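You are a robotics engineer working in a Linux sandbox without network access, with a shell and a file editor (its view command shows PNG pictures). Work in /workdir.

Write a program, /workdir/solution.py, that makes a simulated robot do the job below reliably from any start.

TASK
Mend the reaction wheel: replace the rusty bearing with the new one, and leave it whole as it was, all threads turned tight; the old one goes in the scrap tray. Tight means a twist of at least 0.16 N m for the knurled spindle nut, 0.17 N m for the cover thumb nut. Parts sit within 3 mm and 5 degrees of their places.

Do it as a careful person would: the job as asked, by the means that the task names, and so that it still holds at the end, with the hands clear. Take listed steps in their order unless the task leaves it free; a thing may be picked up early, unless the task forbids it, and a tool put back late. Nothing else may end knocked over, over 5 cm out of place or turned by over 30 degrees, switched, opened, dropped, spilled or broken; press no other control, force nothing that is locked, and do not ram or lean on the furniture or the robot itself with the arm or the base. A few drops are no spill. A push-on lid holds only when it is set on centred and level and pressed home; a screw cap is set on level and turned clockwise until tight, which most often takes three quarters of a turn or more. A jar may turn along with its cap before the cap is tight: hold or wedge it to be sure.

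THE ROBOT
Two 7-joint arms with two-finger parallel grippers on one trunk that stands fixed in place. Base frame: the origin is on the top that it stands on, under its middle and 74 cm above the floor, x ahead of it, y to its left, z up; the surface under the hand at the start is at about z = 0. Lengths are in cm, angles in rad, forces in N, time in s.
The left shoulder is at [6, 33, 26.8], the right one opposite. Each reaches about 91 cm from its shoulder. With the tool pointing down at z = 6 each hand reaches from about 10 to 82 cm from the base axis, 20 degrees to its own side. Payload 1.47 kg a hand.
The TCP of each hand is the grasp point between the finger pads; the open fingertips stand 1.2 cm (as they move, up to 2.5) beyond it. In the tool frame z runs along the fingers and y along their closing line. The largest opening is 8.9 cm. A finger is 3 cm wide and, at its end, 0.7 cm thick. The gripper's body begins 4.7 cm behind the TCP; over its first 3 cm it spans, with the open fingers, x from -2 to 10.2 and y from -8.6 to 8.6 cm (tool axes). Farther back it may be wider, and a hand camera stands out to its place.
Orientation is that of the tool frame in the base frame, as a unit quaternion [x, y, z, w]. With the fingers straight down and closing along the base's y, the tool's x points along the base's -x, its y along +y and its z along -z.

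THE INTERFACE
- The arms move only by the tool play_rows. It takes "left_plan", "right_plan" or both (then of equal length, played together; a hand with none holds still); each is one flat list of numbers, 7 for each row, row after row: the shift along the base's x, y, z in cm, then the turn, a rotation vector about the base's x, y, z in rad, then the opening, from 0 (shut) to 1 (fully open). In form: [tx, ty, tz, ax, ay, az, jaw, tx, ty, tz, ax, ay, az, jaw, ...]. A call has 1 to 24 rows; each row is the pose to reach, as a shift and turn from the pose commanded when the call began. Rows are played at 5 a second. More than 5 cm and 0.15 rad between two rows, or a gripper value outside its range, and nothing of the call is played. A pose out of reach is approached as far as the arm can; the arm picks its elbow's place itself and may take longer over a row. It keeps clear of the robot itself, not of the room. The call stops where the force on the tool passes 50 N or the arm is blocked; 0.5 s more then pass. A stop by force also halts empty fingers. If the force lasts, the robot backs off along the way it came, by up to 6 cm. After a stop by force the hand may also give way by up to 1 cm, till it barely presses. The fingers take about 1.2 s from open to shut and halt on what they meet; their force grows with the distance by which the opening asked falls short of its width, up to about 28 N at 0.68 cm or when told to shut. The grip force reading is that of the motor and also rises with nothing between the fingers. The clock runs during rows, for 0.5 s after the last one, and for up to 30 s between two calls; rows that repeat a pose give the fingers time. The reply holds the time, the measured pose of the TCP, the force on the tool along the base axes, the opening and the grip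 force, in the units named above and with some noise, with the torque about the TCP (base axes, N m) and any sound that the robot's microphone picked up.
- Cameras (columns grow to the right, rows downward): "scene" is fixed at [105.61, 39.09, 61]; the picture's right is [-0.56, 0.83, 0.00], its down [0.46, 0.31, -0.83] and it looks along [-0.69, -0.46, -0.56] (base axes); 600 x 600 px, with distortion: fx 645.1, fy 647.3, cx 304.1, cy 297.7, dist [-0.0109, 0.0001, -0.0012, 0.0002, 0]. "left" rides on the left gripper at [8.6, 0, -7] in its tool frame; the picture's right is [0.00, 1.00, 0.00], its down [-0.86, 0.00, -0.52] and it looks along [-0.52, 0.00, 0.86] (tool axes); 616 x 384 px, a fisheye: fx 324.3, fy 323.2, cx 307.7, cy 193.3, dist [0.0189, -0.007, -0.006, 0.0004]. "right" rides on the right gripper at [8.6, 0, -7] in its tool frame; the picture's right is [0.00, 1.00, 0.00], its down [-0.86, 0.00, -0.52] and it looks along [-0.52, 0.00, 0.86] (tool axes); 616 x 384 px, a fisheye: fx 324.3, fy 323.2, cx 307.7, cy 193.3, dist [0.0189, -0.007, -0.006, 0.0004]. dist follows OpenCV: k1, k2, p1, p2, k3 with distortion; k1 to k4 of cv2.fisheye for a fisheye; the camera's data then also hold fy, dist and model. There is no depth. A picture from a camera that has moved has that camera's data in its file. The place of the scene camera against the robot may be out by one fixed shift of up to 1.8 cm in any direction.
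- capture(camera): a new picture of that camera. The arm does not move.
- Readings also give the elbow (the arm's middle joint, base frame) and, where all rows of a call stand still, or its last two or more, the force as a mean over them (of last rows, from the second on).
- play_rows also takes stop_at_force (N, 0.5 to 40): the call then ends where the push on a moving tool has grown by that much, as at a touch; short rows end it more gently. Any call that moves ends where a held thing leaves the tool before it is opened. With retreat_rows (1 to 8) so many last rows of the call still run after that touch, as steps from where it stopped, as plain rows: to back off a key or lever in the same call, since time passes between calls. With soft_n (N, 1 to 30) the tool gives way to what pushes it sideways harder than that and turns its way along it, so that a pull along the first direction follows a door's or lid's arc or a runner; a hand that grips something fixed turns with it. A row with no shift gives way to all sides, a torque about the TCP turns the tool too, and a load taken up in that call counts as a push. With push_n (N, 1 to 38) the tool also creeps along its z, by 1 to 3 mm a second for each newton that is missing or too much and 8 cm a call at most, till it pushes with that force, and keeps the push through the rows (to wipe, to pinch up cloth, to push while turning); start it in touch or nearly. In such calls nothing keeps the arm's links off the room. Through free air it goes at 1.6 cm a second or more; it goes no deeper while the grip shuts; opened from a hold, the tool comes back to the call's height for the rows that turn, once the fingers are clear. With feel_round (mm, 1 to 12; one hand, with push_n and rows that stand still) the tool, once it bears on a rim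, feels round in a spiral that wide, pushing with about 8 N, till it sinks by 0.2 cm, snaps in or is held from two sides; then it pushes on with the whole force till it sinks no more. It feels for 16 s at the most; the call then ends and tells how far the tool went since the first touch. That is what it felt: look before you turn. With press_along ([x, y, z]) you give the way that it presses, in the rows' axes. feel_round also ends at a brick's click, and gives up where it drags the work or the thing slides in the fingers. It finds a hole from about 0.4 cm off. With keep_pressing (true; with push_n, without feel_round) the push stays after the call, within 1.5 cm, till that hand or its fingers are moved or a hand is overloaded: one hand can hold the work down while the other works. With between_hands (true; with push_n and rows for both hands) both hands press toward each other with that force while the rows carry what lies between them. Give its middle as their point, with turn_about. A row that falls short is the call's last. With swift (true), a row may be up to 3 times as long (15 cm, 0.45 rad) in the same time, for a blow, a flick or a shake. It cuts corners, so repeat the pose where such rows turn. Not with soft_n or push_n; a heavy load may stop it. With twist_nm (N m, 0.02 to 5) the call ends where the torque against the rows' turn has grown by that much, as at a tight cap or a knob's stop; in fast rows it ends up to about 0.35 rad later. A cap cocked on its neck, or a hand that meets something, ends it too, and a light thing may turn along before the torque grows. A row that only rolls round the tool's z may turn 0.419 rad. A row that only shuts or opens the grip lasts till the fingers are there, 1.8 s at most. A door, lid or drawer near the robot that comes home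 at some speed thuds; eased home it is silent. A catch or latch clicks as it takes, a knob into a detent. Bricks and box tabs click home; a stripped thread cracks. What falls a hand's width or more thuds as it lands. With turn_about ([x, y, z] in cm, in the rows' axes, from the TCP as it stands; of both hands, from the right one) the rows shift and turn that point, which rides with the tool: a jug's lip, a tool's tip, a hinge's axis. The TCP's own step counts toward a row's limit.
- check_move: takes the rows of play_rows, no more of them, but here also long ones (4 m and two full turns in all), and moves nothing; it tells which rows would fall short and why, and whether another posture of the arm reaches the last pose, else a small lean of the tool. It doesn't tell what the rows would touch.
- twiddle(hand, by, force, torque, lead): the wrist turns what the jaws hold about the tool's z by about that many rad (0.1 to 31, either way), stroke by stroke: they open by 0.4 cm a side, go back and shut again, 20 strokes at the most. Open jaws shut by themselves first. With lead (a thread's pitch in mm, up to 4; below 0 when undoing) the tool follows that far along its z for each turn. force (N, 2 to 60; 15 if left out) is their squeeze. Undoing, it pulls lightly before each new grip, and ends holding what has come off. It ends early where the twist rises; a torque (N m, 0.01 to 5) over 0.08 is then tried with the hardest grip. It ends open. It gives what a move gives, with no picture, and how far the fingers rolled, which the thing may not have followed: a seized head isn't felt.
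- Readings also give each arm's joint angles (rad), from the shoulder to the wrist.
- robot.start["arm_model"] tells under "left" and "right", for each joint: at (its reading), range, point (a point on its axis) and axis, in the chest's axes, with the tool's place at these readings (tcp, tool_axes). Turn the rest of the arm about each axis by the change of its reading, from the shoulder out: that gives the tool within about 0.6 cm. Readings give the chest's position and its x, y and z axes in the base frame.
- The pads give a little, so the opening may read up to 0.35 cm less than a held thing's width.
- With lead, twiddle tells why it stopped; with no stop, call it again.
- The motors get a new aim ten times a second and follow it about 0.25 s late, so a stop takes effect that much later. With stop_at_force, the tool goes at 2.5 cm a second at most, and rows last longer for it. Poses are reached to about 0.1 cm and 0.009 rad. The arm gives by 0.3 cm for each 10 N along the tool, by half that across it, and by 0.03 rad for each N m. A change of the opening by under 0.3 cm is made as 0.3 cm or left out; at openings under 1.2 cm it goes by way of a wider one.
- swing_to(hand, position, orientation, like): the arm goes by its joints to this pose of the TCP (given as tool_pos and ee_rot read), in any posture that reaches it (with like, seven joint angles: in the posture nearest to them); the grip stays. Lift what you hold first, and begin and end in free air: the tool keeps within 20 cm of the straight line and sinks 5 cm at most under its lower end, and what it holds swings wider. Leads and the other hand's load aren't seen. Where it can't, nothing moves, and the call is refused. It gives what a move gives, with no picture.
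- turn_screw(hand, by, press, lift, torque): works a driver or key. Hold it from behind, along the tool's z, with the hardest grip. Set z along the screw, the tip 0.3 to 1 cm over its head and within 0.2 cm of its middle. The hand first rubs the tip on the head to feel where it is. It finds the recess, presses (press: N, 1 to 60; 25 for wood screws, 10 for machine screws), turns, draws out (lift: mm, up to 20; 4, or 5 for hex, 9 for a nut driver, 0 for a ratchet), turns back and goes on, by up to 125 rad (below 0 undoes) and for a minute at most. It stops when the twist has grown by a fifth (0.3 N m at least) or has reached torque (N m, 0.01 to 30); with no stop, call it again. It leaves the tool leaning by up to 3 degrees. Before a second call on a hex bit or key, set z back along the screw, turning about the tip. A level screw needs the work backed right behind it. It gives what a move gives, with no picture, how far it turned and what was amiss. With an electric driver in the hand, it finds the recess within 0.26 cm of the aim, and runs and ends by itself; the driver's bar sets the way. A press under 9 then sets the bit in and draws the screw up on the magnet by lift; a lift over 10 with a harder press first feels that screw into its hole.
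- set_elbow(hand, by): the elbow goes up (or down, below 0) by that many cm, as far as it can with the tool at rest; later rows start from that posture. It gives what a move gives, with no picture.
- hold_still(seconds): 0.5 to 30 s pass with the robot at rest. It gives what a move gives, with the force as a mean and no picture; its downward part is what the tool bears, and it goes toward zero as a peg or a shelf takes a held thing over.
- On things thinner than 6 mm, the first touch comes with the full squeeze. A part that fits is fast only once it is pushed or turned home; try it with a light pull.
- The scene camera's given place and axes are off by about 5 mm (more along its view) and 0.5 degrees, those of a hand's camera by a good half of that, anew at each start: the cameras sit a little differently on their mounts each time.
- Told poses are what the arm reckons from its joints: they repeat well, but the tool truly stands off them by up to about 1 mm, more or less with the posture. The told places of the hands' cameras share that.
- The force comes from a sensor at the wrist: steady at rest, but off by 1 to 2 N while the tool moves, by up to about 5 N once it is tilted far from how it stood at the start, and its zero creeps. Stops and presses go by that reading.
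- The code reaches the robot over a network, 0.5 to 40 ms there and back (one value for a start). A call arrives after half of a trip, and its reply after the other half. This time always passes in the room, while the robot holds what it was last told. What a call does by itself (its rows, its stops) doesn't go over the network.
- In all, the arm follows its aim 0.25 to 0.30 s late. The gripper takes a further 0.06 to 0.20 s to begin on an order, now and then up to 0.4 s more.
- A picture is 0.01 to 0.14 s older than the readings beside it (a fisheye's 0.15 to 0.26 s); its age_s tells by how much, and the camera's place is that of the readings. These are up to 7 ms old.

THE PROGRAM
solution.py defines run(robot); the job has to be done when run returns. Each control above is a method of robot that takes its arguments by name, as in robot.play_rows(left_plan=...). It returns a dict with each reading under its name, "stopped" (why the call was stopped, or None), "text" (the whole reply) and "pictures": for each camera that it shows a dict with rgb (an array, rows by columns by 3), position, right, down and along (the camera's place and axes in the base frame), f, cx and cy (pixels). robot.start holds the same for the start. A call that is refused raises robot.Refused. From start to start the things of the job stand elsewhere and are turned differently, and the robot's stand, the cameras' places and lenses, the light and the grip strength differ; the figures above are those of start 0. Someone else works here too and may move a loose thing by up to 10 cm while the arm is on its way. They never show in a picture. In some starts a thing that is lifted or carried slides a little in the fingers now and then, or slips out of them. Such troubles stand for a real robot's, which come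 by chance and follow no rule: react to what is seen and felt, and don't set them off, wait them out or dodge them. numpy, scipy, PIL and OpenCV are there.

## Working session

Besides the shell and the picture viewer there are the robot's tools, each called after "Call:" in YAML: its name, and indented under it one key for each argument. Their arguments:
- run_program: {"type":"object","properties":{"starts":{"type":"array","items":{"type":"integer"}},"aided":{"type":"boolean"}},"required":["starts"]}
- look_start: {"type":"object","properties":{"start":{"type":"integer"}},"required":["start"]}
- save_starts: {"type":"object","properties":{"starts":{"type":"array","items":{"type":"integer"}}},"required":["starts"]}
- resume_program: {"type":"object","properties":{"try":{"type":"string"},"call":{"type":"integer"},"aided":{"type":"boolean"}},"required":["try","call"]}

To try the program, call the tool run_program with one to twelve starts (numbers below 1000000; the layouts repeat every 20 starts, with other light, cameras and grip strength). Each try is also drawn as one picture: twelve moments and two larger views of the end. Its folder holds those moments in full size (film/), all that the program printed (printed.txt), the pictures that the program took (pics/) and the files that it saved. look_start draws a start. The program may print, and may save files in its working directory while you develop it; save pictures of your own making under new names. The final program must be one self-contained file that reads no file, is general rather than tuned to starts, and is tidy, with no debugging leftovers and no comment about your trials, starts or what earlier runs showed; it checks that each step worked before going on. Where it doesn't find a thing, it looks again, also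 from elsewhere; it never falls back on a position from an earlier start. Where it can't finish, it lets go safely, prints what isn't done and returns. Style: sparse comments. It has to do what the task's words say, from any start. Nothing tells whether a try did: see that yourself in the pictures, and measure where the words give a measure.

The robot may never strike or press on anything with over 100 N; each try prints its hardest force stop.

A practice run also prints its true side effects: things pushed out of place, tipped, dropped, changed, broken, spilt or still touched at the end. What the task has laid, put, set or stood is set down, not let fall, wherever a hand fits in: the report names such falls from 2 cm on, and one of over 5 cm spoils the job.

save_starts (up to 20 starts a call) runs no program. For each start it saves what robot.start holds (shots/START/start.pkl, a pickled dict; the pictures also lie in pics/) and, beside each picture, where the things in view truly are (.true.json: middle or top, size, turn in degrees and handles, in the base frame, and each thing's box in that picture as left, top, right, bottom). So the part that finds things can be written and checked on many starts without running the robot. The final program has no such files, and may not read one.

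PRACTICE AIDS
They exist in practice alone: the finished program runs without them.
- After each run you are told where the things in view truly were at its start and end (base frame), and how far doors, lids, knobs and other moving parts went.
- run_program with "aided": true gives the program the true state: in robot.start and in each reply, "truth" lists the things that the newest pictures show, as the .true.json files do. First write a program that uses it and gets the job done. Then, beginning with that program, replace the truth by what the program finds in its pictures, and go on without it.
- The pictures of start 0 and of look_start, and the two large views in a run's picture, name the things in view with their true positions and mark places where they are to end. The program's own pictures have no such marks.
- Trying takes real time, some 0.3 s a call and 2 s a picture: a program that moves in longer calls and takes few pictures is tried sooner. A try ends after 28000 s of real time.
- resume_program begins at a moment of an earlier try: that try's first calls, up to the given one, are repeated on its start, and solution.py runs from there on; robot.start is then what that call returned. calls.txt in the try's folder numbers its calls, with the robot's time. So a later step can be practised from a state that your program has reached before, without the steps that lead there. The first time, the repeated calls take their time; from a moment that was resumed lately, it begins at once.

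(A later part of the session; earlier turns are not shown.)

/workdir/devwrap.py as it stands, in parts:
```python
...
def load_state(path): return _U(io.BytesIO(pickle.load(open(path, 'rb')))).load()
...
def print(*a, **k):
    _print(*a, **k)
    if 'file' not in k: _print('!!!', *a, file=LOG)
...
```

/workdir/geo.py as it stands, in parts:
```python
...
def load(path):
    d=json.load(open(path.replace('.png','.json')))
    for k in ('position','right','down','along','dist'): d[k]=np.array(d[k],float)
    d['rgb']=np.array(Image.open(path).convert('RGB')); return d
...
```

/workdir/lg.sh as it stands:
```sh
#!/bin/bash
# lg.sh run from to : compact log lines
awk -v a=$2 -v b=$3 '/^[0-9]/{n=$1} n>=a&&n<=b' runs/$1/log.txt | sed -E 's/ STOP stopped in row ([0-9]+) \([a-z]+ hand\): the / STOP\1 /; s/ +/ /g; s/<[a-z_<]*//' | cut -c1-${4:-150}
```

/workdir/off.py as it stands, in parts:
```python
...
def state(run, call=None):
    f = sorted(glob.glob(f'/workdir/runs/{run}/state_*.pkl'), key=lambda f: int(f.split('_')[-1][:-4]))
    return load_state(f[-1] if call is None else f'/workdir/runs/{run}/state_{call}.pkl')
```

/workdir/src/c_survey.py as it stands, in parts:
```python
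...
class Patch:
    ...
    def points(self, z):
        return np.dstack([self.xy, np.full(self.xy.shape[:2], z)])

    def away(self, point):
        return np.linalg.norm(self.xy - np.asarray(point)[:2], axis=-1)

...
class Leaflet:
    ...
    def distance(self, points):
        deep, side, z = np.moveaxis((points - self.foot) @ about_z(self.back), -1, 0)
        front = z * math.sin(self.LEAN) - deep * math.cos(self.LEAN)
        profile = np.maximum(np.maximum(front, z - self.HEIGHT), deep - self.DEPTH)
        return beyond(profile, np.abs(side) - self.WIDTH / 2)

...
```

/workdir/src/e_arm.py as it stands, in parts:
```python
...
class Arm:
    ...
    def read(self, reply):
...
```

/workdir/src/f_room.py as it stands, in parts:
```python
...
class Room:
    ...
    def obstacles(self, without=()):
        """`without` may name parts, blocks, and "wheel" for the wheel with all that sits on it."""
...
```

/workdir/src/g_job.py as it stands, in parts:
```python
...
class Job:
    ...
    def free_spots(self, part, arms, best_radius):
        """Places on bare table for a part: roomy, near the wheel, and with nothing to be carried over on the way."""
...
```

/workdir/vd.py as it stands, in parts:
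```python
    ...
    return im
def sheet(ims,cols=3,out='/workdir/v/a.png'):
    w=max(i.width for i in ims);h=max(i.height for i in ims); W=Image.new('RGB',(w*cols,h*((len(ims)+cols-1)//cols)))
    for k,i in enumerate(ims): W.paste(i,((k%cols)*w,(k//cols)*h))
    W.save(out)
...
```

```bash
cd /workdir && grep 'STEP\|!!!' runs/026_start13/log.txt | head -8; grep -B22 -A3 -m1 '!!!' runs/026_start13/log.txt | cut -c1-300
```

```text
=== STEP put_aside thumb nut call 55 real 60 cpu 10
=== STEP put_aside thumb nut call 98 real 139 cpu 10
=== STEP put_aside cover call 138 real 214 cpu 11
=== STEP put_aside spindle nut call 175 real 247 cpu 12
=== STEP put_aside flywheel call 220 real 315 cpu 12
!!! no way to get the hand there; trying again
!!! no way to get the hand there; trying again
!!! no way to get the hand there; trying again
226 391 l settle<come_down<pick_up<put_a 2  [22.46 13.57 10.25] h-0.86 l0.002 F[0.4 -0.2 -0.2] T[0.05 0.07 0.00] w4.81 j0.28 e53   
227 392 l settle<come_down<pick_up<put_a 2  [22.45 13.69 10.13] h-0.86 l0.003 F[0.5 -0.2 -0.1] T[0.05 0.08 0.00] w4.81 j0.28 e53   
228 394 l feel_to<come_down<pick_up<put_ 7 stop_=7 [22.44 13.64 7.38] h-0.86 l0.003 F[0.5 -0.1 -0.1] T[0.02 0.09 -0.01] w4.81 j0.27 e54   
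229 395 l close_on<pick_up<put_aside 2  [22.44 13.65 7.37] h-0.86 l0.002 F[0.1 -0.4 0.2] T[-0.02 0.04 0.00] w3.55 j0.27 e54   
230 398 l feel_to<lift<pick_up<put_aside 12 stop_=14 [22.46 13.67 12.16] h-0.86 l0.003 F[0.4 -0.1 -5.1] T[0.05 0.06 0.00] w3.55 j0.28 e52   
231 399 l lift<pick_up<put_aside 1  [22.49 13.63 13.81] h-0.86 l0.002 F[0.3 -0.3 -5.0] T[0.06 0.06 -0.01] w3.55 j0.28 e51   
232 check can_follow<reachable<best_pose left hand would fall short: row 3, 4, 5, 6, 7 (row 3: the arm would meet the robot's body; short by 4.1 cm and 0.14 rad; another posture of the arm reaches the last pose)
233 check can_follow<reachable<best_pose left hand would fall short: row 3, 4, 5, 6, 7 (row 3: the arm would meet the robot's body; short by 4.2 cm and 0.14 rad; another posture of the arm reaches the last pose)
234 check can_follow<reachable<best_pose left hand would fall short: row 3, 4, 5, 6, 7 (row 3: the arm would meet the robot's body; short by 4.1 cm and 0.14 rad; another posture of the arm reaches the last pose)
235 check can_follow<reachable<best_pose left hand would fall short: row 3, 4, 5, 6, 7, 8 (row 3: the arm would meet the robot's body; short by 4.1 cm and 0.14 rad; another posture of the arm reaches the last pose)
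236 check can_follow<reachable<best_pose left hand would fall short: row 3, 4, 5, 6, 7 (row 3: the arm would meet the robot's body; short by 2.9 cm and 0.105 rad; another posture of the arm reaches the last pose)
237 check can_follow<reachable<best_pose left hand would fall short: row 3, 4, 5, 6, 7, 8, 9 (row 3: the arm would meet the robot's body; short by 4.2 cm and 0.14 rad; another posture of the arm reaches the last pose)
238 check can_follow<reachable<best_pose left hand would fall short: row 3, 4, 5, 6, 7, 8, 9 (row 3: the arm would meet the robot's body; short by 4.1 cm and 0.14 rad; another posture of the arm reaches the last pose)
239 check can_follow<reachable<best_pose left hand would fall short: row 3, 4, 5, 6, 7 (row 3: the arm would meet the robot's body; short by 3.0 cm and 0.105 rad; another posture of the arm reaches the last pose)
240 check can_follow<reachable<best_pose left hand would fall short: row 3, 4, 5, 6, 7 (row 3: the arm would meet the robot's body; short by 2.9 cm and 0.105 rad; another posture of the arm reaches the last pose)
241 check can_follow<reachable<best_pose left hand would fall short: row 3, 4, 5, 6, 7, 8 (row 3: the arm would meet the robot's body; short by 3.0 cm and 0.105 rad; another posture of the arm reaches the last pose)
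242 check can_follow<reachable<best_pose left hand would fall short: row 3, 4, 5, 6, 7, 8 (row 3: the arm would meet the robot's body; short by 2.9 cm and 0.105 rad; another posture of the arm reaches the last pose)
243 check can_follow<reachable<best_pose left hand would fall short: row 4, 5, 6, 7, 8 (row 4: the arm would meet the other arm; short by 9.7 cm and 0.192 rad; another posture of the arm reaches the last pose)
244 check can_follow<reachable<best_pose left hand would fall short: row 3, 4, 5, 6, 7, 8, 9 (row 3: the arm would meet the robot's body; short by 3.0 cm and 0.105 rad; another posture of the arm reaches the last pose)
245 check can_follow<reachable<best_pose left hand would fall short: row 3, 4, 5, 6, 7, 8, 9 (row 3: the arm would meet the robot's body; short by 3.0 cm and 0.105 rad; another posture of the arm reaches the last pose)
246 check can_follow<reachable<best_pose left hand would fall short: row 4, 5, 6, 7, 8 (row 4: the arm would meet the other arm; short by 9.6 cm and 0.192 rad; another posture of the arm reaches the last pose)
247 check can_follow<reachable<best_pose left hand would fall short: row 4, 5, 6, 7, 8 (row 4: the arm would meet the other arm; short by 9.6 cm and 0.192 rad; another posture of the arm reaches the last pose)
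!!! no way to get the hand there; trying again
248 check can_follow<reachable<best_pose left hand would fall short: row 3, 4, 5, 6, 7 (row 3: the arm would meet the robot's body; short by 4.1 cm and 0.14 rad; another posture of the arm reaches the last pose)
249 check can_follow<reachable<best_pose left hand would fall short: row 3, 4, 5, 6, 7 (row 3: the arm would meet the robot's body; short by 4.2 cm and 0.14 rad; another posture of the arm reaches the last pose)
250 check can_follow<reachable<best_pose left hand would fall short: row 3, 4, 5, 6, 7 (row 3: the arm would meet the robot's body; short by 4.1 cm and 0.14 rad; another posture of the arm reaches the last pose)
```

```bash
cd /workdir && cat off.py; cat > t16.py <<'E'
exec(open('/workdir/off.py').read())
import pickle
j=load_state('/workdir/runs/026_start13/state_220.pkl')
print(j.room.leaflet.foot,j.room.leaflet.back,[ (p.name,p.place) for p in j.room.parts])
print(j.free_spots(j.flywheel,{j.main},(43,15)))
import cv2
im=np.clip(j.table_room*20,0,255).astype(np.uint8)
cv2.imwrite('v/a.png',cv2.resize(im[::-1],None,fx=3,fy=3))
E
python3 t16.py
```

```text
# offline: load a saved job state
import os, sys
os.makedirs('/tmp/off', exist_ok=True); os.chdir('/tmp/off')
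__name__ = 'solution'
exec(compile(open('/workdir/solution.py').read(), 'solution.py', 'exec'))
import glob
def state(run, call=None):
    f = sorted(glob.glob(f'/workdir/runs/{run}/state_*.pkl'), key=lambda f: int(f.split('_')[-1][:-4]))
    return load_state(f[-1] if call is None else f'/workdir/runs/{run}/state_{call}.pkl')
[39.49  5.34  0.  ] -1.0053981633974483 [('thumb nut', array([40.03, 21.24,  0.  ])), ('thumb nut', array([33.05, 41.77,  0.  ])), ('cover', array([47.99, 35.76,  0.  ])), ('spindle nut', array([28.4 , 50.18,  0.  ])), ('flywheel', array([22.47, 13.64,  3.15])), ('rusty bearing', array([22.47, 13.64,  3.  ])), ('new bearing', array([29.57, 21.64,  0.  ]))]
[array([-13.53,  12.64,   0.  ]), array([-9.03, 15.64,  0.  ]), array([-10.03, -18.36,   0.  ]), array([-18.03,  10.14,   0.  ]), array([39.47, 13.64,  0.  ]), array([-4.03, 15.64,  0.  ]), array([-10.03, -23.36,   0.  ]), array([33.97, 30.14,  0.  ])]
```

View /workdir/runs/026_start13/film.png

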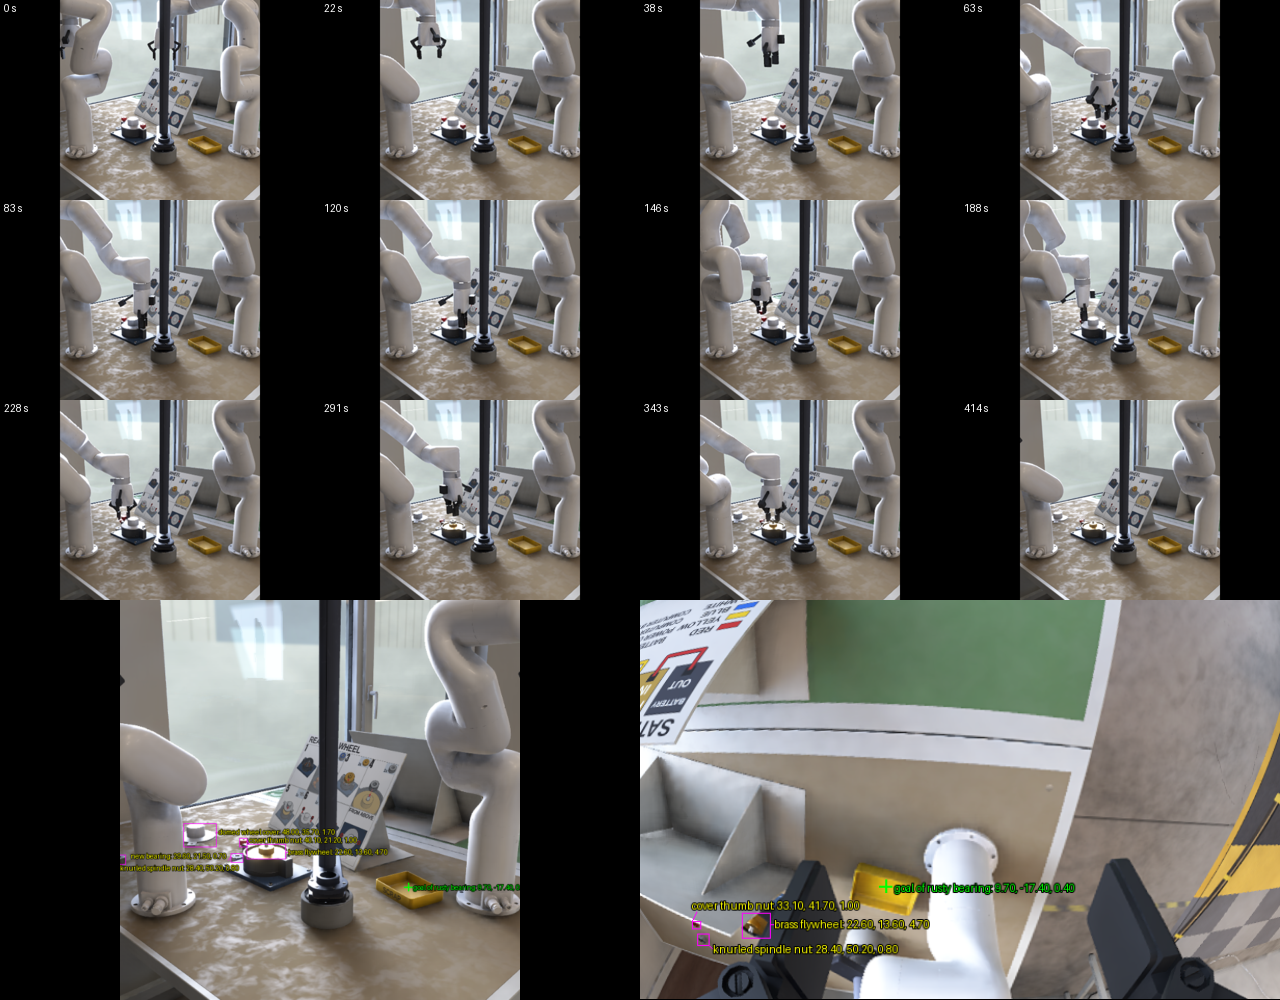

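```bash
cd /workdir && cat > t16.py <<'E'
exec(open('/workdir/off.py').read())
import cv2
ims=[]
for run in sys.argv[1:]:
    j=state(run)
    im=np.dstack([np.clip(j.table_room*20,0,255).astype(np.uint8)]*3)
    pts=j.table.points(0.0)
    for o in j.room.obstacles():
        im[o.distance(pts)<0]=(0,0,255)
    for a in j.arms:
        d=j.table.away(a.shoulder)
        im[(abs(d-20)<0.3)|(abs(d-68)<0.3)]=(0,255,0) if a is j.main else (255,100,0)
    im=cv2.resize(np.ascontiguousarray(im[::-1]),None,fx=2,fy=2,interpolation=0)
    cv2.putText(im,run,(5,15),0,0.5,(0,255,255))
    ims.append(im)
while len(ims)%4: ims.append(ims[0]*0)
cv2.imwrite('/workdir/v/a.png',np.vstack([np.hstack(ims[i:i+4]) for i in range(0,len(ims),4)]))
E
python3 t16.py 026_start13 026_start7 026_start8 026_start17
```

```text
(no output)
```

View /workdir/v/a.png

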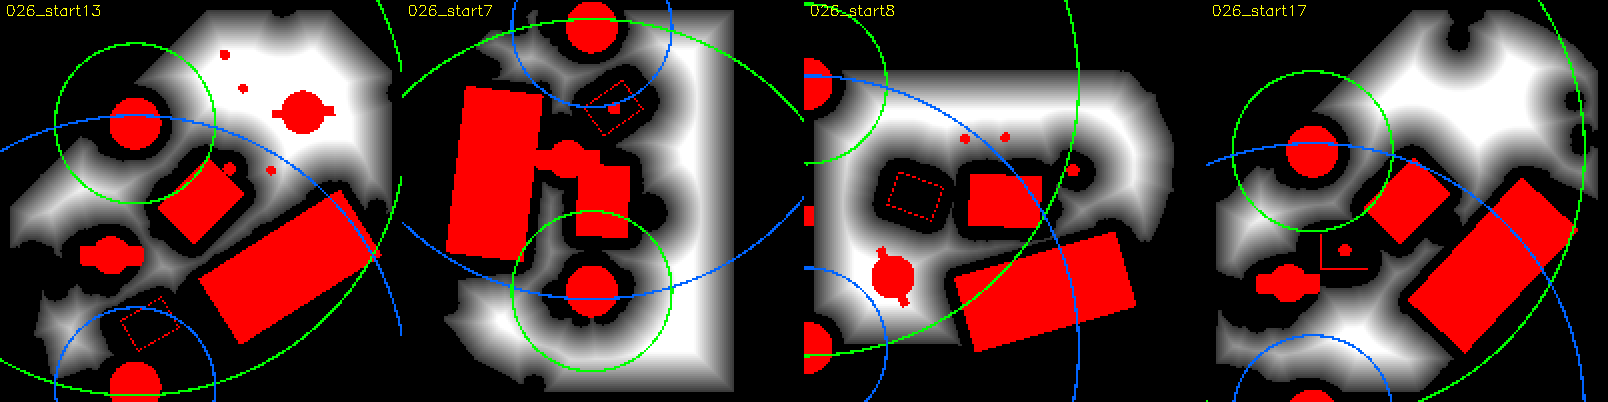

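```bash
cd /workdir && grep 'STEP\|!!!' runs/026_start7/log.txt | cut -c1-120; grep -B10 -A12 -m1 '!!!' runs/026_start7/log.txt | cut -c1-250
```

```text
=== STEP put_aside thumb nut call 55 real 61 cpu 10
=== STEP put_aside thumb nut call 100 real 151 cpu 11
=== STEP put_aside cover call 191 real 298 cpu 11
=== STEP put_aside spindle nut call 213 real 324 cpu 13
=== STEP put_aside flywheel call 263 real 408 cpu 13
=== STEP scrap rusty bearing call 287 real 429 cpu 14
=== STEP put_on new bearing call 324 real 460 cpu 16
=== STEP put_on flywheel call 349 real 486 cpu 16
=== STEP put_on spindle nut call 376 real 510 cpu 17
!!! the right arm did not get through: stopped in row 5 (right hand): the force on the tool passed its limit at 50 N (th
=== STEP put_on cover call 453 real 614 cpu 18
!!! the right arm did not get through: out of reach; trying again
!!! no way to get the hand there; trying again
=== STEP put_on thumb nut call 531 real 679 cpu 20
=== STEP put_on thumb nut call 646 real 861 cpu 20
!!! the right arm did not get through: out of reach; trying again
!!! the right arm did not get through: out of reach; trying again
!!! the right arm did not get through: out of reach; trying again
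!!! the right arm did not get through: out of reach; trying again
!!! the right arm did not get through: out of reach; trying again
=== STEP put_on thumb nut call 770 real 1030 cpu 22
!!! The wheel is mended and the rusty bearing lies in the tray.
390 656 r travel<over_thread<start_threa 14  [8.72 -10.48 12.85] h0.50 l0.006 F[-0.4 -0.2 -0.6] T[-0.02 0.02 0.02] w2.76 j0.87 e50   
393 660 r start_thread<screw_on<put_on 15  [8.74 -10.48 12.86] h2.06 l0.009 F[-0.1 0.2 -0.6] T[-0.02 -0.01 0.01] w2.76 j-0.46 e50   
394 661 r check_load<confirm_load<start_ hold  [8.73 -10.48 12.85] h2.06 l0.009 F[-0.1 0.2 -0.6] T[-0.02 0.01 0.01] w2.76 j-0.46 e50   
   held spindle nut offset [0.01 0.00 2.59] err [0.00 0.03 0.01] yaw -100.0 tilt 0
   check_load True shot 35 [0.01 0.00 2.59] lean 0.000 err [0.00 0.03 0.01] yaw -100.0 tilt 0
396 662 r settle<start_thread<screw_on<p 3  [8.75 -10.47 10.29] h2.06 l0.009 F[-0.1 0.1 -0.8] T[-0.01 -0.01 0.01] w2.76 j-0.46 e51   
397 663 r settle<start_thread<screw_on<p 2  [8.73 -10.48 10.26] h2.06 l0.004 F[-0.2 0.0 -0.6] T[0.00 -0.03 0.01] w2.76 j-0.45 e51   
398 664 r settle<start_thread<screw_on<p 2  [8.73 -10.47 10.27] h2.06 l0.004 F[-0.2 0.0 -0.4] T[0.00 -0.03 0.01] w2.76 j-0.45 e51   
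399 665 r settle<start_thread<screw_on<p 2  [8.86 -10.51 10.33] h2.07 l0.007 F[0.1 0.2 -0.7] T[-0.03 0.02 0.01] w2.76 j-0.47 e51   
400 666 r feel_to<start_thread<screw_on< 8 stop_=3 [8.78 -10.55 9.90] h2.07 l0.008 F[-0.5 0.2 -0.4] T[-0.03 -0.02 0.01] w2.79 j-0.47 e51 STOP stopped in row 5 (right hand): the force on the tool passed   
!!! the right arm did not get through: stopped in row 5 (right hand): the force on the tool passed its limit at 50 N (the readings are from after the stop); the commanded pose is now the measured one; trying again
401 668 r feel_to<back_off 8 stop_=14 [8.77 -10.55 13.02] h2.07 l0.008 F[-0.2 0.2 -1.0] T[-0.03 -0.03 0.00] w2.79 j-0.47 e50   
404 672 r travel<over_thread<start_threa 17  [8.74 -10.45 12.90] h0.51 l0.003 F[-0.2 0.3 -0.5] T[-0.05 -0.06 0.01] w2.79 j0.85 e50   
407 676 r start_thread<screw_on<put_on 14  [8.74 -10.47 12.97] h2.05 l0.004 F[-0.1 0.0 -0.7] T[-0.03 -0.01 0.00] w2.79 j-0.46 e50   
408 677 r check_load<confirm_load<start_ hold  [8.74 -10.47 12.96] h2.05 l0.004 F[-0.1 0.2 -0.7] T[-0.04 -0.03 0.01] w2.79 j-0.46 e50   
   held spindle nut offset [0.01 0.00 2.59] err [0.03 -0.06 0.02] yaw -97.0 tilt 1
   check_load True shot 36 [0.01 0.00 2.59] lean 0.000 err [0.03 -0.06 0.02] yaw -97.0 tilt 1
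410 678 r settle<start_thread<screw_on<p 3  [8.76 -10.44 10.30] h2.05 l0.004 F[-0.3 0.1 -0.7] T[-0.01 -0.04 0.01] w2.79 j-0.46 e51   
411 680 r feel_to<start_thread<screw_on< 8 stop_=3 [8.69 -10.46 9.79] h2.05 l0.004 F[-0.3 0.4 0.0] T[-0.06 0.01 0.01] w2.76 j-0.46 e52 STOP stopped in row 6 (right hand): the force on the tool changed  
412 683 r start_thread<screw_on<put_on 12 push_=4 twist=0.12 [8.72 -10.52 9.70] h-1.15 l0.006 F[-0.8 -5.6 5.2] T[-0.06 -0.06 0.03] w2.76 j2.25 e50   
413 684 r start_thread<screw_on<put_on 1  [8.72 -10.52 9.70] h-1.15 l0.007 F[-0.4 -2.9 -0.6] T[-0.01 -0.08 0.02] w2.76 j2.25 e50   
414 685 r feel_to<start_thread<screw_on< 7 stop_=5 [8.72 -10.53 9.70] h-1.15 l0.006 F[-0.2 -1.6 -0.6] T[-0.10 -0.03 -0.02] w2.76 j2.25 e50 STOP stopped in row 3 (right hand): the force on the tool changed  
415 688 r roll_back<screw_on<put_on 12  [8.83 -10.40 9.75] h2.05 l0.006 F[-0.2 0.2 -0.2] T[-0.04 -0.01 0.01] w3.64 j-0.50 e52   
```

```bash
cd /workdir && ./lg.sh 026_start7 453 530 170 | grep -v 'settle\|held\|hold ' | head -60
```

```text
456 789 r travel 24 [-10.68 -49.76 15.93] h-2.45 l0.003 F[-0.3 0.3 -0.5] T[-0.04 -0.06 0.01] w5.43 j0.90 e37 
457 790 r travel 8 [-10.88 -49.53 15.92] h-2.45 l0.003 F[-0.4 0.3 -0.7] T[-0.04 -0.07 0.01] w5.43 j0.90 e37 REACH 
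!!! the right arm did not get through: out of reach; trying again
458 check can_follow right hand would fall short: row 1, 2, 3 (row 1: the arm would meet the robot's body; short by 6.2 cm and 0.175 rad; another posture of the arm reach
459 check can_follow right hand would fall short: row 1, 2, 3 (row 1: the arm would meet the robot's body; short by 6.2 cm and 0.489 rad; another posture of the arm reach
460 check can_follow right hand would fall short: row 1, 2, 3 (row 1: the arm would meet the robot's body; short by 6.2 cm and 0.105 rad; another posture of the arm reach
461 check can_follow right hand would fall short: row 1, 2, 3, 4 (row 1: the arm would meet the robot's body; short by 4.1 cm and 0.541 rad; another posture of the arm re
462 check can_follow right hand would fall short: row 1, 2, 3 (row 1: the arm would meet the robot's body; short by 6.2 cm and 0.419 rad; another posture of the arm reach
463 check can_follow right hand would fall short: row 1, 2, 3, 4 (row 1: the arm would meet the robot's body; short by 4.1 cm and 0.471 rad; another posture of the arm re
464 check can_follow right hand would fall short: row 1, 2, 3, 4, 5 (row 1: the arm would meet the robot's body; short by 3.1 cm and 0.541 rad; another posture of the arm
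465 check can_follow right hand would fall short: row 1, 2, 3 (row 1: the arm would meet the robot's body; short by 6.1 cm and 0.209 rad; another posture of the arm reach
466 check can_follow right hand would fall short: row 1, 2, 3 (row 1: the arm would meet the robot's body; short by 6.1 cm and 0.209 rad; another posture of the arm reach
467 check can_follow right hand would fall short: row 1, 2, 3 (row 1: the arm would meet the robot's body; short by 6.1 cm and 0.244 rad; another posture of the arm reach
468 check can_follow right hand would fall short: row 1, 2, 3 (row 1: the arm would meet the robot's body; short by 6.2 cm and 0.489 rad; another posture of the arm reach
469 check can_follow right hand would fall short: row 1, 2, 3 (row 1: the arm would meet the robot's body; short by 6.1 cm and 0.14 rad; another posture of the arm reache
470 check can_follow right hand would fall short: row 1, 2, 3 (row 1: the arm would meet the robot's body; short by 6.1 cm and 0.489 rad; another posture of the arm reach
471 check can_follow right hand would fall short: row 1, 2, 3 (row 1: the arm would meet the robot's body; short by 6.2 cm and 0.14 rad; another posture of the arm reache
472 check can_follow right hand would fall short: row 1, 2, 3, 4 (row 1: the arm would meet the robot's body; short by 4.1 cm and 0.541 rad; another posture of the arm re
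473 check can_follow right hand would fall short: row 1, 2, 3 (row 1: the arm would meet the robot's body; short by 6.1 cm and 0.419 rad; another posture of the arm reach
474 check can_follow right hand would fall short: row 1, 2, 3 (row 1: the arm would meet the robot's body; short by 6.2 cm and 0.175 rad; another posture of the arm reach
475 check can_follow right hand would fall short: row 1, 2, 3 (row 1: the arm would meet the robot's body; short by 6.2 cm and 0.489 rad; another posture of the arm reach
476 check can_follow right hand would fall short: row 1, 2, 3 (row 1: the arm would meet the robot's body; short by 6.2 cm and 0.105 rad; another posture of the arm reach
477 check can_follow right hand would fall short: row 1, 2, 3, 4 (row 1: the arm would meet the robot's body; short by 4.1 cm and 0.541 rad; another posture of the arm re
478 check can_follow right hand would fall short: row 1, 2, 3 (row 1: the arm would meet the robot's body; short by 6.2 cm and 0.419 rad; another posture of the arm reach
479 check can_follow right hand would fall short: row 1, 2, 3, 4 (row 1: the arm would meet the robot's body; short by 4.1 cm and 0.471 rad; another posture of the arm re
480 check can_follow right hand would fall short: row 1, 2, 3, 4, 5 (row 1: the arm would meet the robot's body; short by 3.1 cm and 0.541 rad; another posture of the arm
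481 check can_follow right hand would fall short: row 1, 2, 3 (row 1: the arm would meet the robot's body; short by 6.1 cm and 0.209 rad; another posture of the arm reach
482 check can_follow right hand would fall short: row 1, 2, 3 (row 1: the arm would meet the robot's body; short by 6.1 cm and 0.209 rad; another posture of the arm reach
483 check can_follow right hand would fall short: row 1, 2, 3 (row 1: the arm would meet the robot's body; short by 6.1 cm and 0.244 rad; another posture of the arm reach
484 check can_follow right hand would fall short: row 1, 2, 3 (row 1: the arm would meet the robot's body; short by 6.2 cm and 0.489 rad; another posture of the arm reach
485 check can_follow right hand would fall short: row 1, 2, 3 (row 1: the arm would meet the robot's body; short by 6.1 cm and 0.14 rad; another posture of the arm reache
486 check can_follow right hand would fall short: row 1, 2, 3 (row 1: the arm would meet the robot's body; short by 6.1 cm and 0.489 rad; another posture of the arm reach
487 check can_follow right hand would fall short: row 1, 2, 3 (row 1: the arm would meet the robot's body; short by 6.2 cm and 0.14 rad; another posture of the arm reache
488 check can_follow right hand would fall short: row 1, 2, 3, 4 (row 1: the arm would meet the robot's body; short by 4.1 cm and 0.541 rad; another posture of the arm re
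489 check can_follow right hand would fall short: row 1, 2, 3 (row 1: the arm would meet the robot's body; short by 6.1 cm and 0.419 rad; another posture of the arm reach
490 792 r raise_elbow set_ by=25 [-10.89 -49.54 15.92] h-2.45 l0.004 F[-0.1 0.3 -0.4] T[-0.03 -0.02 0.01] w5.43 j0.83 e39 REACH 
492 797 r travel 23 [29.01 -52.31 38.00] h-0.70 l0.004 F[0.3 0.3 -0.1] T[-0.05 -0.04 0.01] w5.43 j0.11 e53 
493 check can_follow left hand would fall short: row 10, 11, 12, 13, 14, 15 (row 10: the arm would meet the other arm; short by 7.8 cm and 0.157 rad; another posture of t
494 check can_follow left hand would fall short: row 10, 11, 12, 13, 14, 15 (row 10: the arm would meet the other arm; short by 7.8 cm and 0.157 rad; another posture of t
495 check can_follow left hand would fall short: row 10, 11, 12, 13, 14, 15 (row 10: the arm would meet the other arm; short by 7.6 cm and 0.157 rad; another posture of t
496 check can_follow left hand would fall short: row 10, 11, 12, 13, 14, 15 (row 10: the arm would meet the other arm; short by 7.8 cm and 0.157 rad; another posture of t
497 check can_follow left hand would fall short: row 10, 11, 12, 13, 14, 15 (row 10: the arm would meet the other arm; short by 7.5 cm and 0.14 rad; another posture of th
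498 check can_follow left hand would fall short: row 10, 11, 12, 13, 14, 15 (row 10: the arm would meet the other arm; short by 8.1 cm and 0.175 rad; another posture of t
499 check can_follow left hand would fall short: row 10, 11, 12, 13, 14, 15 (row 10: the arm would meet the other arm; short by 7.6 cm and 0.157 rad; no clear posture rea
500 check can_follow left hand would fall short: row 10, 11, 12, 13, 14, 15 (row 10: the arm would meet the other arm; short by 7.6 cm and 0.157 rad; another posture of t
!!! no way to get the hand there; trying again
502 798 l travel 2 [28.90 52.30 38.01] h0.70 l0.003 F[-0.1 -0.1 -0.4] T[0.02 0.00 0.00] w8.88 j0.02 e54 
505 803 r travel 24 [-16.54 -40.30 13.98] h-2.83 l0.002 F[0.0 0.4 -0.2] T[-0.04 0.00 0.01] w5.43 j0.76 e39 
506 804 r travel 3 [-16.54 -40.31 10.05] h-2.83 l0.004 F[-1.1 0.1 -1.1] T[-0.07 -0.08 0.01] w5.43 j0.78 e39 
507 806 r set_opening 1 [-16.54 -40.31 10.05] h-2.83 l0.004 F[-0.5 0.3 -0.3] T[-0.07 -0.08 0.01] w7.12 j0.78 e39 
 sight cover shot 38 span 1.5 at [-16.62 -40.34 -0.01] yaw 18.0 sup 0.75 n 144 err [0.08 0.06 -0.06] yaw -162.0 tilt 0
511 810 r feel_to 7 stop_=7 [-16.60 -40.33 3.00] h-2.83 l0.004 F[-0.1 0.3 0.0] T[-0.05 -0.02 0.02] w7.12 j0.86 e42 
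512 812 r close_on 2 [-16.60 -40.33 3.01] h-2.83 l0.004 F[-0.2 0.3 -0.1] T[0.04 -0.05 0.03] w5.01 j0.86 e42 
513 813 r lift 3 [-16.53 -40.33 7.99] h-2.83 l0.004 F[-0.2 0.1 -2.0] T[-0.02 -0.03 0.01] w5.01 j0.79 e40 
515 815 r raise_elbow set_ by=25 [-16.61 -40.34 7.99] h-2.83 l0.004 F[-0.5 0.2 -1.6] T[-0.03 -0.07 0.01] w5.01 j0.27 e53 REACH 
517 820 r travel 24 [28.01 -40.06 14.31] h-0.25 l0.006 F[-0.3 -0.1 -1.9] T[0.01 -0.04 0.02] w5.01 j-0.30 e49 
518 824 r travel 18 [8.75 -10.49 11.84] h1.57 l0.007 F[-0.1 0.9 -1.9] T[-0.07 0.00 0.01] w5.01 j-0.72 e44 
 check_load True shot 39 [0.01 0.00 3.24] lean 0.000 err [-0.04 -0.06 -0.05] yaw 93.0 tilt 0
521 826 r slide_on 1 [8.78 -10.46 11.28] h1.51 l0.004 F[-0.4 0.4 -1.0] T[-0.05 -0.05 0.00] w5.01 j-0.67 e44 
525 831 r feel_to 13 stop_=4 [8.76 -10.49 10.04] h1.52 l0.003 F[-0.6 0.1 -1.9] T[-0.05 -0.02 -0.01] w5.01 j-0.68 e45 STOP4 force on the tool changed 
```

```bash
cd /workdir && ./lg.sh 026_start7 660 730 200 | grep -v 'settle\|held \|hold ' | head -60
```

```text
660 1075 r travel 13 [8.75 -17.23 12.66] h1.39 l0.006 F[-0.9 -0.3 -0.6] T[-0.03 -0.08 -0.01] w2.37 j-0.37 e37 
661 check can_follow right hand would fall short: row 10, 11 (row 10: joint 4, 7 at its end (1 is at the shoulder); short by 0.0 cm and 0.175 rad; another posture of the arm reaches the last pose)
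664 1080 r start_thread 19 [8.75 -17.23 12.65] h-2.76 l0.002 F[-0.5 0.1 -0.8] T[0.00 -0.08 0.00] w2.31 j-2.09 e40 
 check_load True shot 45 [0.04 0.00 2.89] lean 0.000 err [-0.08 -0.05 -0.03] yaw -140.0 tilt 0
668 1084 r feel_to 11 stop_=3 [8.82 -17.21 9.70] h-2.76 l0.002 F[-0.9 -0.4 -0.6] T[-0.03 -0.06 0.00] w2.31 j-1.47 e30 STOP5 force on the tool changed 
669 1086 r feel_for_hole 2 push_=6 feel_=4 [8.68 -17.32 9.04] h-2.76 l0.002 F[-2.1 -1.2 3.5] T[0.04 -0.10 0.00] w2.31 j-1.46 e29 STOP stopped in row 2 (right hand): it sank and bears again, or i {'the
670 1087 r start_thread 16 push_=4 twist=0.12 [8.68 -17.32 9.04] h-2.76 l0.002 F[-0.4 -0.1 -0.5] T[0.02 -0.08 0.01] w2.31 j-1.46 e29 REACH 
!!! the right arm did not get through: out of reach; trying again
671 1088 r feel_to 10 stop_=14 [8.68 -17.32 9.04] h-2.76 l0.000 F[-0.9 0.5 -0.7] T[0.00 -0.11 0.00] w2.31 j-1.41 e27 STOP3 force on the tool changed 
672 1090 r set_opening 1 [8.68 -17.31 9.04] h-2.76 l0.000 F[-0.6 0.1 -0.8] T[-0.01 -0.11 0.00] w3.31 j-1.39 e26 
673 1092 r feel_to 8 stop_=14 [8.67 -17.30 13.04] h-2.76 l0.000 F[-0.6 -0.1 -0.7] T[0.02 -0.11 0.00] w3.31 j-1.35 e27 
674 1094 r set_opening 1 [8.67 -17.30 13.04] h-2.76 l0.000 F[-0.5 -0.2 -0.6] T[0.03 -0.07 0.00] w8.84 j-1.35 e27 
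675 1095 r raise_elbow set_ by=25 [8.68 -17.30 13.04] h-2.76 l0.003 F[-0.3 -0.2 -0.6] T[0.03 -0.05 0.00] w8.84 j-2.00 e39 REACH 
677 1097 r travel 7 [9.70 -11.27 17.97] h-2.98 l0.002 F[-0.5 0.8 -0.7] T[0.03 -0.07 0.00] w8.84 j-1.81 e48 
681 1100 r travel 8 [9.71 -11.33 18.04] h1.40 l0.003 F[-0.6 0.0 -0.7] T[0.00 -0.11 0.00] w8.84 j-0.26 e47 
685 1104 r travel 8 [9.70 -11.33 17.95] h-0.50 l0.004 F[-0.7 -0.2 -0.7] T[0.02 -0.11 0.00] w8.84 j1.29 e41 
 sight thumb nut shot 48 span 0.4 at [8.79 -17.25 6.19] yaw -0.0 sup 0.76 n 165 err [0.09 0.05 -0.01] yaw -140.0 tilt 0
688 1106 r set_opening 1 [9.70 -11.33 17.94] h-0.50 l0.004 F[-0.6 -0.2 -0.6] T[0.03 -0.11 0.00] w3.52 j1.29 e41 
691 1111 r travel 20 [8.81 -17.28 13.12] h1.40 l0.000 F[-0.5 0.4 -1.1] T[-0.07 -0.10 0.00] w3.52 j-0.19 e39 
692 check can_follow right hand would fall short: row 10 (row 10: joint 4, 7 at its end (1 is at the shoulder); short by 0.1 cm and 0.349 rad; another posture of the arm reaches the last pose)
696 1113 r feel_to 7 stop_=7 [8.78 -17.28 11.95] h1.40 l0.000 F[-0.5 0.0 -0.6] T[0.00 -0.09 0.02] w3.52 j-0.33 e38 REACH 
!!! the right arm did not get through: out of reach; trying again
697 1114 r feel_to 3 stop_=14 [8.80 -17.29 12.95] h1.40 l0.000 F[-0.6 0.0 -0.7] T[0.00 -0.09 -0.01] w3.52 j-0.34 e38 
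700 1116 r travel 5 [8.70 -17.19 13.17] h1.40 l0.000 F[-0.4 0.0 -0.7] T[0.01 -0.05 0.00] w3.52 j-0.34 e38 
701 check can_follow right hand would fall short: row 10, 11 (row 10: joint 4, 7 at its end (1 is at the shoulder); short by 0.0 cm and 0.105 rad; another posture of the arm reaches the last pose)
705 1118 r feel_to 7 stop_=7 [8.77 -17.25 11.93] h1.40 l0.000 F[-0.2 -0.1 -0.6] T[0.01 -0.04 0.00] w3.52 j-0.33 e38 REACH 
!!! the right arm did not get through: out of reach; trying again
706 1119 r feel_to 3 stop_=14 [8.74 -17.20 12.99] h1.40 l0.000 F[-0.4 0.2 -0.5] T[-0.02 -0.06 0.00] w3.52 j-0.33 e38 
709 1120 r travel 5 [8.75 -17.19 13.18] h1.39 l0.000 F[-0.5 -0.1 -0.9] T[0.05 -0.04 -0.01] w3.52 j-0.33 e38 
710 check can_follow right hand would fall short: row 10, 11 (row 10: joint 4, 7 at its end (1 is at the shoulder); short by 0.0 cm and 0.105 rad; another posture of the arm reaches the last pose)
714 1122 r feel_to 7 stop_=7 [8.81 -17.24 11.92] h1.39 l0.000 F[-0.5 -0.2 -0.5] T[0.04 -0.09 0.00] w3.52 j-0.32 e38 REACH 
!!! the right arm did not get through: out of reach; trying again
715 1123 r feel_to 3 stop_=14 [8.80 -17.24 13.08] h1.39 l0.000 F[-0.3 -0.1 -0.9] T[0.03 -0.06 0.00] w3.52 j-0.33 e38 
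718 1125 r travel 5 [8.82 -17.24 13.15] h1.40 l0.000 F[-0.3 -0.1 -0.8] T[0.03 -0.06 0.00] w3.52 j-0.34 e38 
719 check can_follow right hand would fall short: row 10, 11 (row 10: joint 4, 7 at its end (1 is at the shoulder); short by 0.0 cm and 0.105 rad; another posture of the arm reaches the last pose)
725 1129 r feel_to 7 stop_=7 [8.72 -17.24 11.95] h1.40 l0.000 F[-0.4 0.2 -0.5] T[-0.03 -0.07 -0.01] w3.52 j-0.33 e38 REACH 
!!! the right arm did not get through: out of reach; trying again
726 1130 r feel_to 3 stop_=14 [8.77 -17.24 12.93] h1.40 l0.000 F[0.0 -0.1 -0.7] T[0.02 -0.01 -0.01] w3.52 j-0.33 e38 
729 1132 r travel 5 [8.79 -17.22 13.12] h1.40 l0.000 F[-0.3 -0.1 -0.8] T[0.01 -0.05 -0.01] w3.52 j-0.33 e38 
730 check can_follow right hand would fall short: row 10, 11 (row 10: joint 4, 7 at its end (1 is at the shoulder); short by 0.0 cm and 0.105 rad; another posture of the arm reaches the last pose)
```

```bash
cd /workdir && ./lg.sh 026_start7 730 813 130 | grep -v 'settle\|held \|hold \|roll_back' | head -40; ./lg.sh 026_start7 55 100 130 | grep -v 'settle\|held \|hold \|roll_back' | head -24; python3 - <<'E'
import pickle
s=pickle.load(open('/workdir/shots/7/start.pkl','rb'))
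m=s['arm_model']['right']
for j in m['joints'] if 'joints' in m else m: print(j)
print(m.keys())
E
```

```text
730 check can_follow right hand would fall short: row 10, 11 (row 10: joint 4, 7 at its end (1 is at the shoulder); short by 0.0 c
735 1136 r feel_to 7 stop_=7 [8.73 -17.20 9.15] h1.40 l0.003 F[-0.3 0.4 -1.0] T[-0.05 -0.05 -0.01] w3.52 j0.72 e27 
737 1140 r screw_on 2 [8.74 -17.28 9.14] h-2.72 l0.002 F[-0.7 0.4 -0.6] T[0.02 -0.08 -0.02] w2.31 j-1.37 e23 
738 1143 r screw_on 11 twist=0.1 [8.67 -17.26 9.08] h-0.79 l0.002 F[-4.5 1.3 -0.3] T[0.05 -0.06 -0.02] w2.31 j2.90 e27 
740 1148 r screw_on 2 [8.76 -17.28 9.08] h-2.72 l0.003 F[0.0 -0.5 -0.4] T[-0.02 -0.04 0.01] w2.37 j-1.38 e23 
741 1151 r screw_on 11 twist=0.1 [8.68 -17.26 8.98] h-0.79 l0.002 F[-3.8 0.1 -0.2] T[0.05 -0.04 -0.01] w2.37 j2.91 e27 
743 1156 r screw_on 2 [8.75 -17.27 8.99] h-2.72 l0.004 F[0.2 -0.8 -0.5] T[-0.02 -0.06 -0.02] w2.41 j-1.40 e24 
744 1160 r screw_on 11 twist=0.1 [8.68 -17.29 8.92] h-0.79 l0.002 F[-5.0 1.1 -0.6] T[0.01 -0.12 0.03] w2.41 j2.92 e26 
746 1166 r screw_on 2 [8.80 -17.27 8.92] h-2.72 l0.002 F[-0.3 -0.1 -0.7] T[-0.01 -0.09 -0.03] w2.31 j-1.39 e23 
747 1169 r screw_on 11 twist=0.1 [8.66 -17.24 8.83] h-0.79 l0.002 F[-5.1 0.3 0.5] T[0.02 -0.22 0.02] w2.31 j2.92 e26 
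749 1175 r screw_on 2 [8.77 -17.28 8.85] h-2.72 l0.006 F[-0.8 0.5 -0.6] T[0.00 -0.09 -0.01] w2.37 j-1.40 e23 
750 1178 r screw_on 11 twist=0.1 [8.67 -17.25 8.77] h-0.79 l0.002 F[-3.3 -0.6 -0.6] T[0.06 -0.09 0.00] w2.37 j2.93 e26 
752 1184 r screw_on 2 [8.76 -17.28 8.74] h-2.72 l0.002 F[-1.0 0.9 -0.6] T[0.01 -0.12 -0.03] w2.41 j-1.38 e23 
753 1186 r screw_on 11 twist=0.1 [8.68 -17.26 8.68] h-0.79 l0.004 F[-4.1 0.7 0.1] T[0.00 -0.08 0.02] w2.41 j2.93 e25 
755 1192 r screw_on 2 [8.77 -17.26 8.69] h-2.72 l0.004 F[-0.5 -0.2 -0.5] T[-0.15 -0.21 0.03] w2.31 j-1.38 e22 
756 1195 r screw_on 11 twist=0.1 [8.65 -17.24 8.60] h-0.79 l0.004 F[-5.6 0.8 0.1] T[-0.07 -0.16 0.02] w2.31 j2.94 e25 
758 1200 r screw_on 2 [8.76 -17.28 8.64] h-2.72 l0.003 F[-0.5 -0.2 -0.8] T[-0.03 -0.14 0.02] w2.37 j-1.39 e23 
759 1203 r screw_on 11 twist=0.1 [8.67 -17.25 8.54] h-0.79 l0.002 F[-3.6 -0.1 -0.7] T[0.10 0.00 0.01] w2.37 j2.95 e25 
761 1209 r screw_on 2 [8.77 -17.27 8.56] h-2.72 l0.002 F[0.0 -1.0 -0.6] T[-0.03 -0.17 0.02] w2.41 j-1.40 e24 
762 1211 r screw_on 11 twist=0.1 [8.74 -17.28 8.46] h0.55 l0.002 F[1.6 1.3 -0.6] T[-0.01 -0.01 -0.07] w2.37 j1.61 e24 STOP10 torqu
764 1230 r twist twid by=0.7 force=60 torqu=0.25 lead=1.0 [8.70 -17.31 8.53] h0.66 l0.002 F[-0.4 -0.0 -1.0] T[-0.02 -0.07 -0.01] w
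766 1244 r twist twid by=0.7 force=60 torqu=0.25 lead=1.0 [8.69 -17.22 8.48] h1.66 l0.003 F[-0.3 0.1 -0.6] T[0.01 -0.08 0.00] w3.5
767 1245 r set_opening 1 [8.69 -17.22 8.47] h1.66 l0.003 F[-0.3 0.0 -0.6] T[0.01 -0.04 0.00] w4.72 j0.50 e24 
768 1247 r let_go 7 [8.66 -17.24 15.51] h1.66 l0.003 F[-0.6 0.0 -0.6] T[-0.03 -0.12 -0.01] w4.72 j0.60 e26 
 seat ok thumb nut err [0.08 0.05 0.00] yaw -161.0 tilt 0
=== STEP put_on thumb nut call 770 real 1030 cpu 22
771 1250 r set_opening 1 [8.66 -17.25 15.49] h1.66 l0.003 F[-0.5 0.1 -0.7] T[-0.03 -0.09 -0.01] w3.52 j0.60 e26 
773 1251 r raise_elbow set_ by=25 [8.69 -17.21 15.51] h1.66 l0.003 F[-0.6 0.1 -0.6] T[-0.01 -0.09 0.00] w3.52 j-0.18 e39 REACH 
775 1256 r travel 21 [8.80 -3.69 12.57] h-0.48 l0.004 F[-0.5 0.5 -0.7] T[-0.04 -0.11 -0.01] w3.52 j1.67 e54 
779 1259 r feel_to 7 stop_=7 [8.78 -3.68 8.60] h-0.48 l0.003 F[-0.6 0.0 -0.7] T[0.00 -0.09 0.00] w3.52 j1.69 e55 
781 1274 r twist twid by=0.7 force=60 torqu=0.25 lead=1.0 [8.77 -3.73 8.42] h-0.74 l0.002 F[-0.4 -0.1 -0.6] T[0.00 -0.03 -0.01] w3
783 1290 r twist twid by=0.7 force=60 torqu=0.25 lead=1.0 [8.72 -3.73 8.43] h-0.66 l0.002 F[-0.2 -0.0 -0.6] T[0.00 -0.04 0.00] w3.
785 1306 r twist twid by=0.7 force=60 torqu=0.25 lead=1.0 [8.73 -3.72 8.43] h-0.66 l0.000 F[-0.5 -0.1 -0.6] T[0.01 -0.10 -0.01] w3
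787 1322 r twist twid by=0.7 force=60 torqu=0.22 lead=1.0 [8.74 -3.72 8.41] h-0.65 l0.000 F[-0.5 -0.3 -0.8] T[0.04 -0.05 -0.01] w3
789 1337 r twist twid by=0.7 force=60 torqu=0.22 lead=1.0 [8.80 -3.80 8.42] h-0.67 l0.002 F[-0.5 -0.2 -0.3] T[0.03 -0.09 0.00] w3.
791 1352 r twist twid by=0.7 force=60 torqu=0.19 lead=1.0 [8.73 -3.72 8.43] h-0.64 l0.002 F[-0.8 0.0 -0.6] T[-0.01 -0.15 0.00] w3.
793 1356 r screw_on 2 [8.76 -3.72 8.53] h-0.19 l0.004 F[-1.1 -1.9 0.2] T[0.15 -0.23 0.04] w2.37 j1.40 e55 
794 1356 r screw_on 3 twist=0.1 [8.78 -3.72 8.49] h-0.21 l0.004 F[-0.3 -1.0 -0.7] T[0.08 -0.09 -0.21] w2.31 j1.41 e55 STOP2 torque
796 1373 r twist twid by=0.7 force=60 torqu=0.25 lead=1.0 [8.74 -3.75 8.58] h-0.75 l0.004 F[-0.5 -0.0 -0.8] T[0.00 -0.10 -0.01] w3
798 1389 r twist twid by=0.7 force=60 torqu=0.25 lead=1.0 [8.76 -3.76 8.49] h-0.77 l0.004 F[-0.6 -0.1 -0.5] T[0.04 -0.08 -0.01] w3
56 62 r set_opening 1 [8.87 -10.51 15.99] h-2.64 l0.003 F[-0.1 -0.0 0.4] T[0.06 0.01 0.01] w3.56 j-1.83 e47 
59 67 r travel 22 [8.72 -17.29 12.57] h1.40 l0.002 F[0.0 0.2 -0.2] T[0.06 0.02 0.01] w3.56 j-0.04 e40 
60 check can_follow right hand would fall short: row 10 (row 10: joint 4, 7 at its end (1 is at the shoulder); short by 0.0 cm and
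63 69 r unscrew 7 [8.79 -17.25 12.54] h-0.64 l0.004 F[0.0 0.1 0.3] T[0.00 0.01 0.00] w3.56 j1.65 e37 
65 73 r feel_to 7 stop_=7 [8.79 -17.26 8.54] h-0.64 l0.002 F[0.2 -0.3 0.2] T[0.04 0.05 0.01] w3.56 j2.79 e25 
67 79 r held_down 17 [8.69 -17.32 8.63] h-2.43 l0.006 F[-1.0 -1.7 -9.7] T[-0.03 0.21 -0.01] w2.37 j-1.68 e24 
69 87 r held_down 17 [8.66 -17.35 8.68] h-2.42 l0.003 F[-2.7 -1.5 -6.1] T[0.09 0.18 -0.01] w2.37 j-1.69 e24 
71 96 r held_down 17 [8.65 -17.34 8.74] h-2.42 l0.004 F[-2.7 -1.3 -4.2] T[-0.07 0.18 0.00] w2.31 j-1.69 e24 
73 104 r held_down 17 [8.66 -17.32 8.81] h-2.42 l0.002 F[-2.9 -2.4 -8.3] T[-0.04 0.16 0.00] w2.41 j-1.67 e22 
75 113 r held_down 17 [8.67 -17.34 8.91] h-2.42 l0.000 F[-1.3 -1.9 -9.7] T[0.05 0.05 0.03] w2.31 j-1.67 e23 
77 121 r held_down 17 [8.68 -17.31 8.93] h-2.43 l0.003 F[-1.6 -1.5 -7.9] T[0.03 0.04 0.03] w2.41 j-1.66 e23 
79 130 r held_down 17 [8.68 -17.33 9.10] h-2.43 l0.008 F[-1.7 -1.4 -8.0] T[-0.03 0.11 0.04] w2.37 j-1.67 e23 
81 138 r held_down 17 [8.65 -17.35 9.06] h-2.42 l0.004 F[-3.0 -0.9 -9.9] T[-0.02 0.17 -0.02] w2.37 j-1.68 e23 
83 147 r held_down 17 [8.70 -17.29 9.45] h-2.43 l0.004 F[-1.8 -1.8 -0.2] T[-0.06 0.11 0.01] w2.37 j-1.67 e23 
84 148 r feel_to 4 stop_=5 [8.83 -17.22 10.28] h-2.43 l0.003 F[0.1 -0.1 -0.1] T[0.02 0.02 -0.01] w2.37 j-1.66 e24 
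85 149 r feel_to 3 stop_=14 [8.79 -17.25 11.28] h-2.43 l0.003 F[-0.2 -0.1 0.0] T[0.00 -0.02 -0.01] w2.37 j-1.65 e24 
86 150 r lift 1 [8.77 -17.23 12.93] h-2.43 l0.003 F[-0.1 -0.2 -0.3] T[0.03 0.00 0.00] w2.37 j-1.62 e24 
88 152 r raise_elbow set_ by=25 [8.75 -17.23 12.90] h-2.43 l0.003 F[0.3 -0.2 0.1] T[0.04 0.04 0.00] w2.37 j-2.26 e39 REACH 
90 157 r travel 24 [24.28 -3.00 10.43] h1.03 l0.004 F[-0.2 0.0 0.2] T[0.00 -0.02 0.01] w2.37 j-0.03 e56 
91 158 r travel 3 [24.22 -3.01 7.95] h1.03 l0.004 F[0.2 0.5 -0.3] T[-0.03 0.04 0.02] w2.37 j-0.02 e56 
 check_load True shot 16 [0.07 0.00 2.95] lean 0.000 err [0.07 0.16 0.00] yaw 82.0 tilt 0
94 160 r lay_down 1 [24.22 -3.01 7.95] h1.03 l0.004 F[0.0 0.2 0.0] T[-0.02 0.02 0.02] w2.37 j-0.02 e56 
95 163 r feel_to 10 stop_=5 [24.31 -2.99 3.64] h1.03 l0.004 F[-0.1 0.1 0.3] T[-0.01 -0.01 0.00] w2.37 j0.01 e55 
96 165 r feel_to 9 stop_=3.5 [24.29 -2.99 2.98] h1.03 l0.004 F[-0.1 0.0 0.9] T[0.02 -0.01 0.01] w2.37 j0.01 e55 STOP6 force on the
at
range
point
axis
slides
tcp
tool_axes
dict_keys(['at', 'range', 'point', 'axis', 'slides', 'tcp', 'tool_axes'])
```

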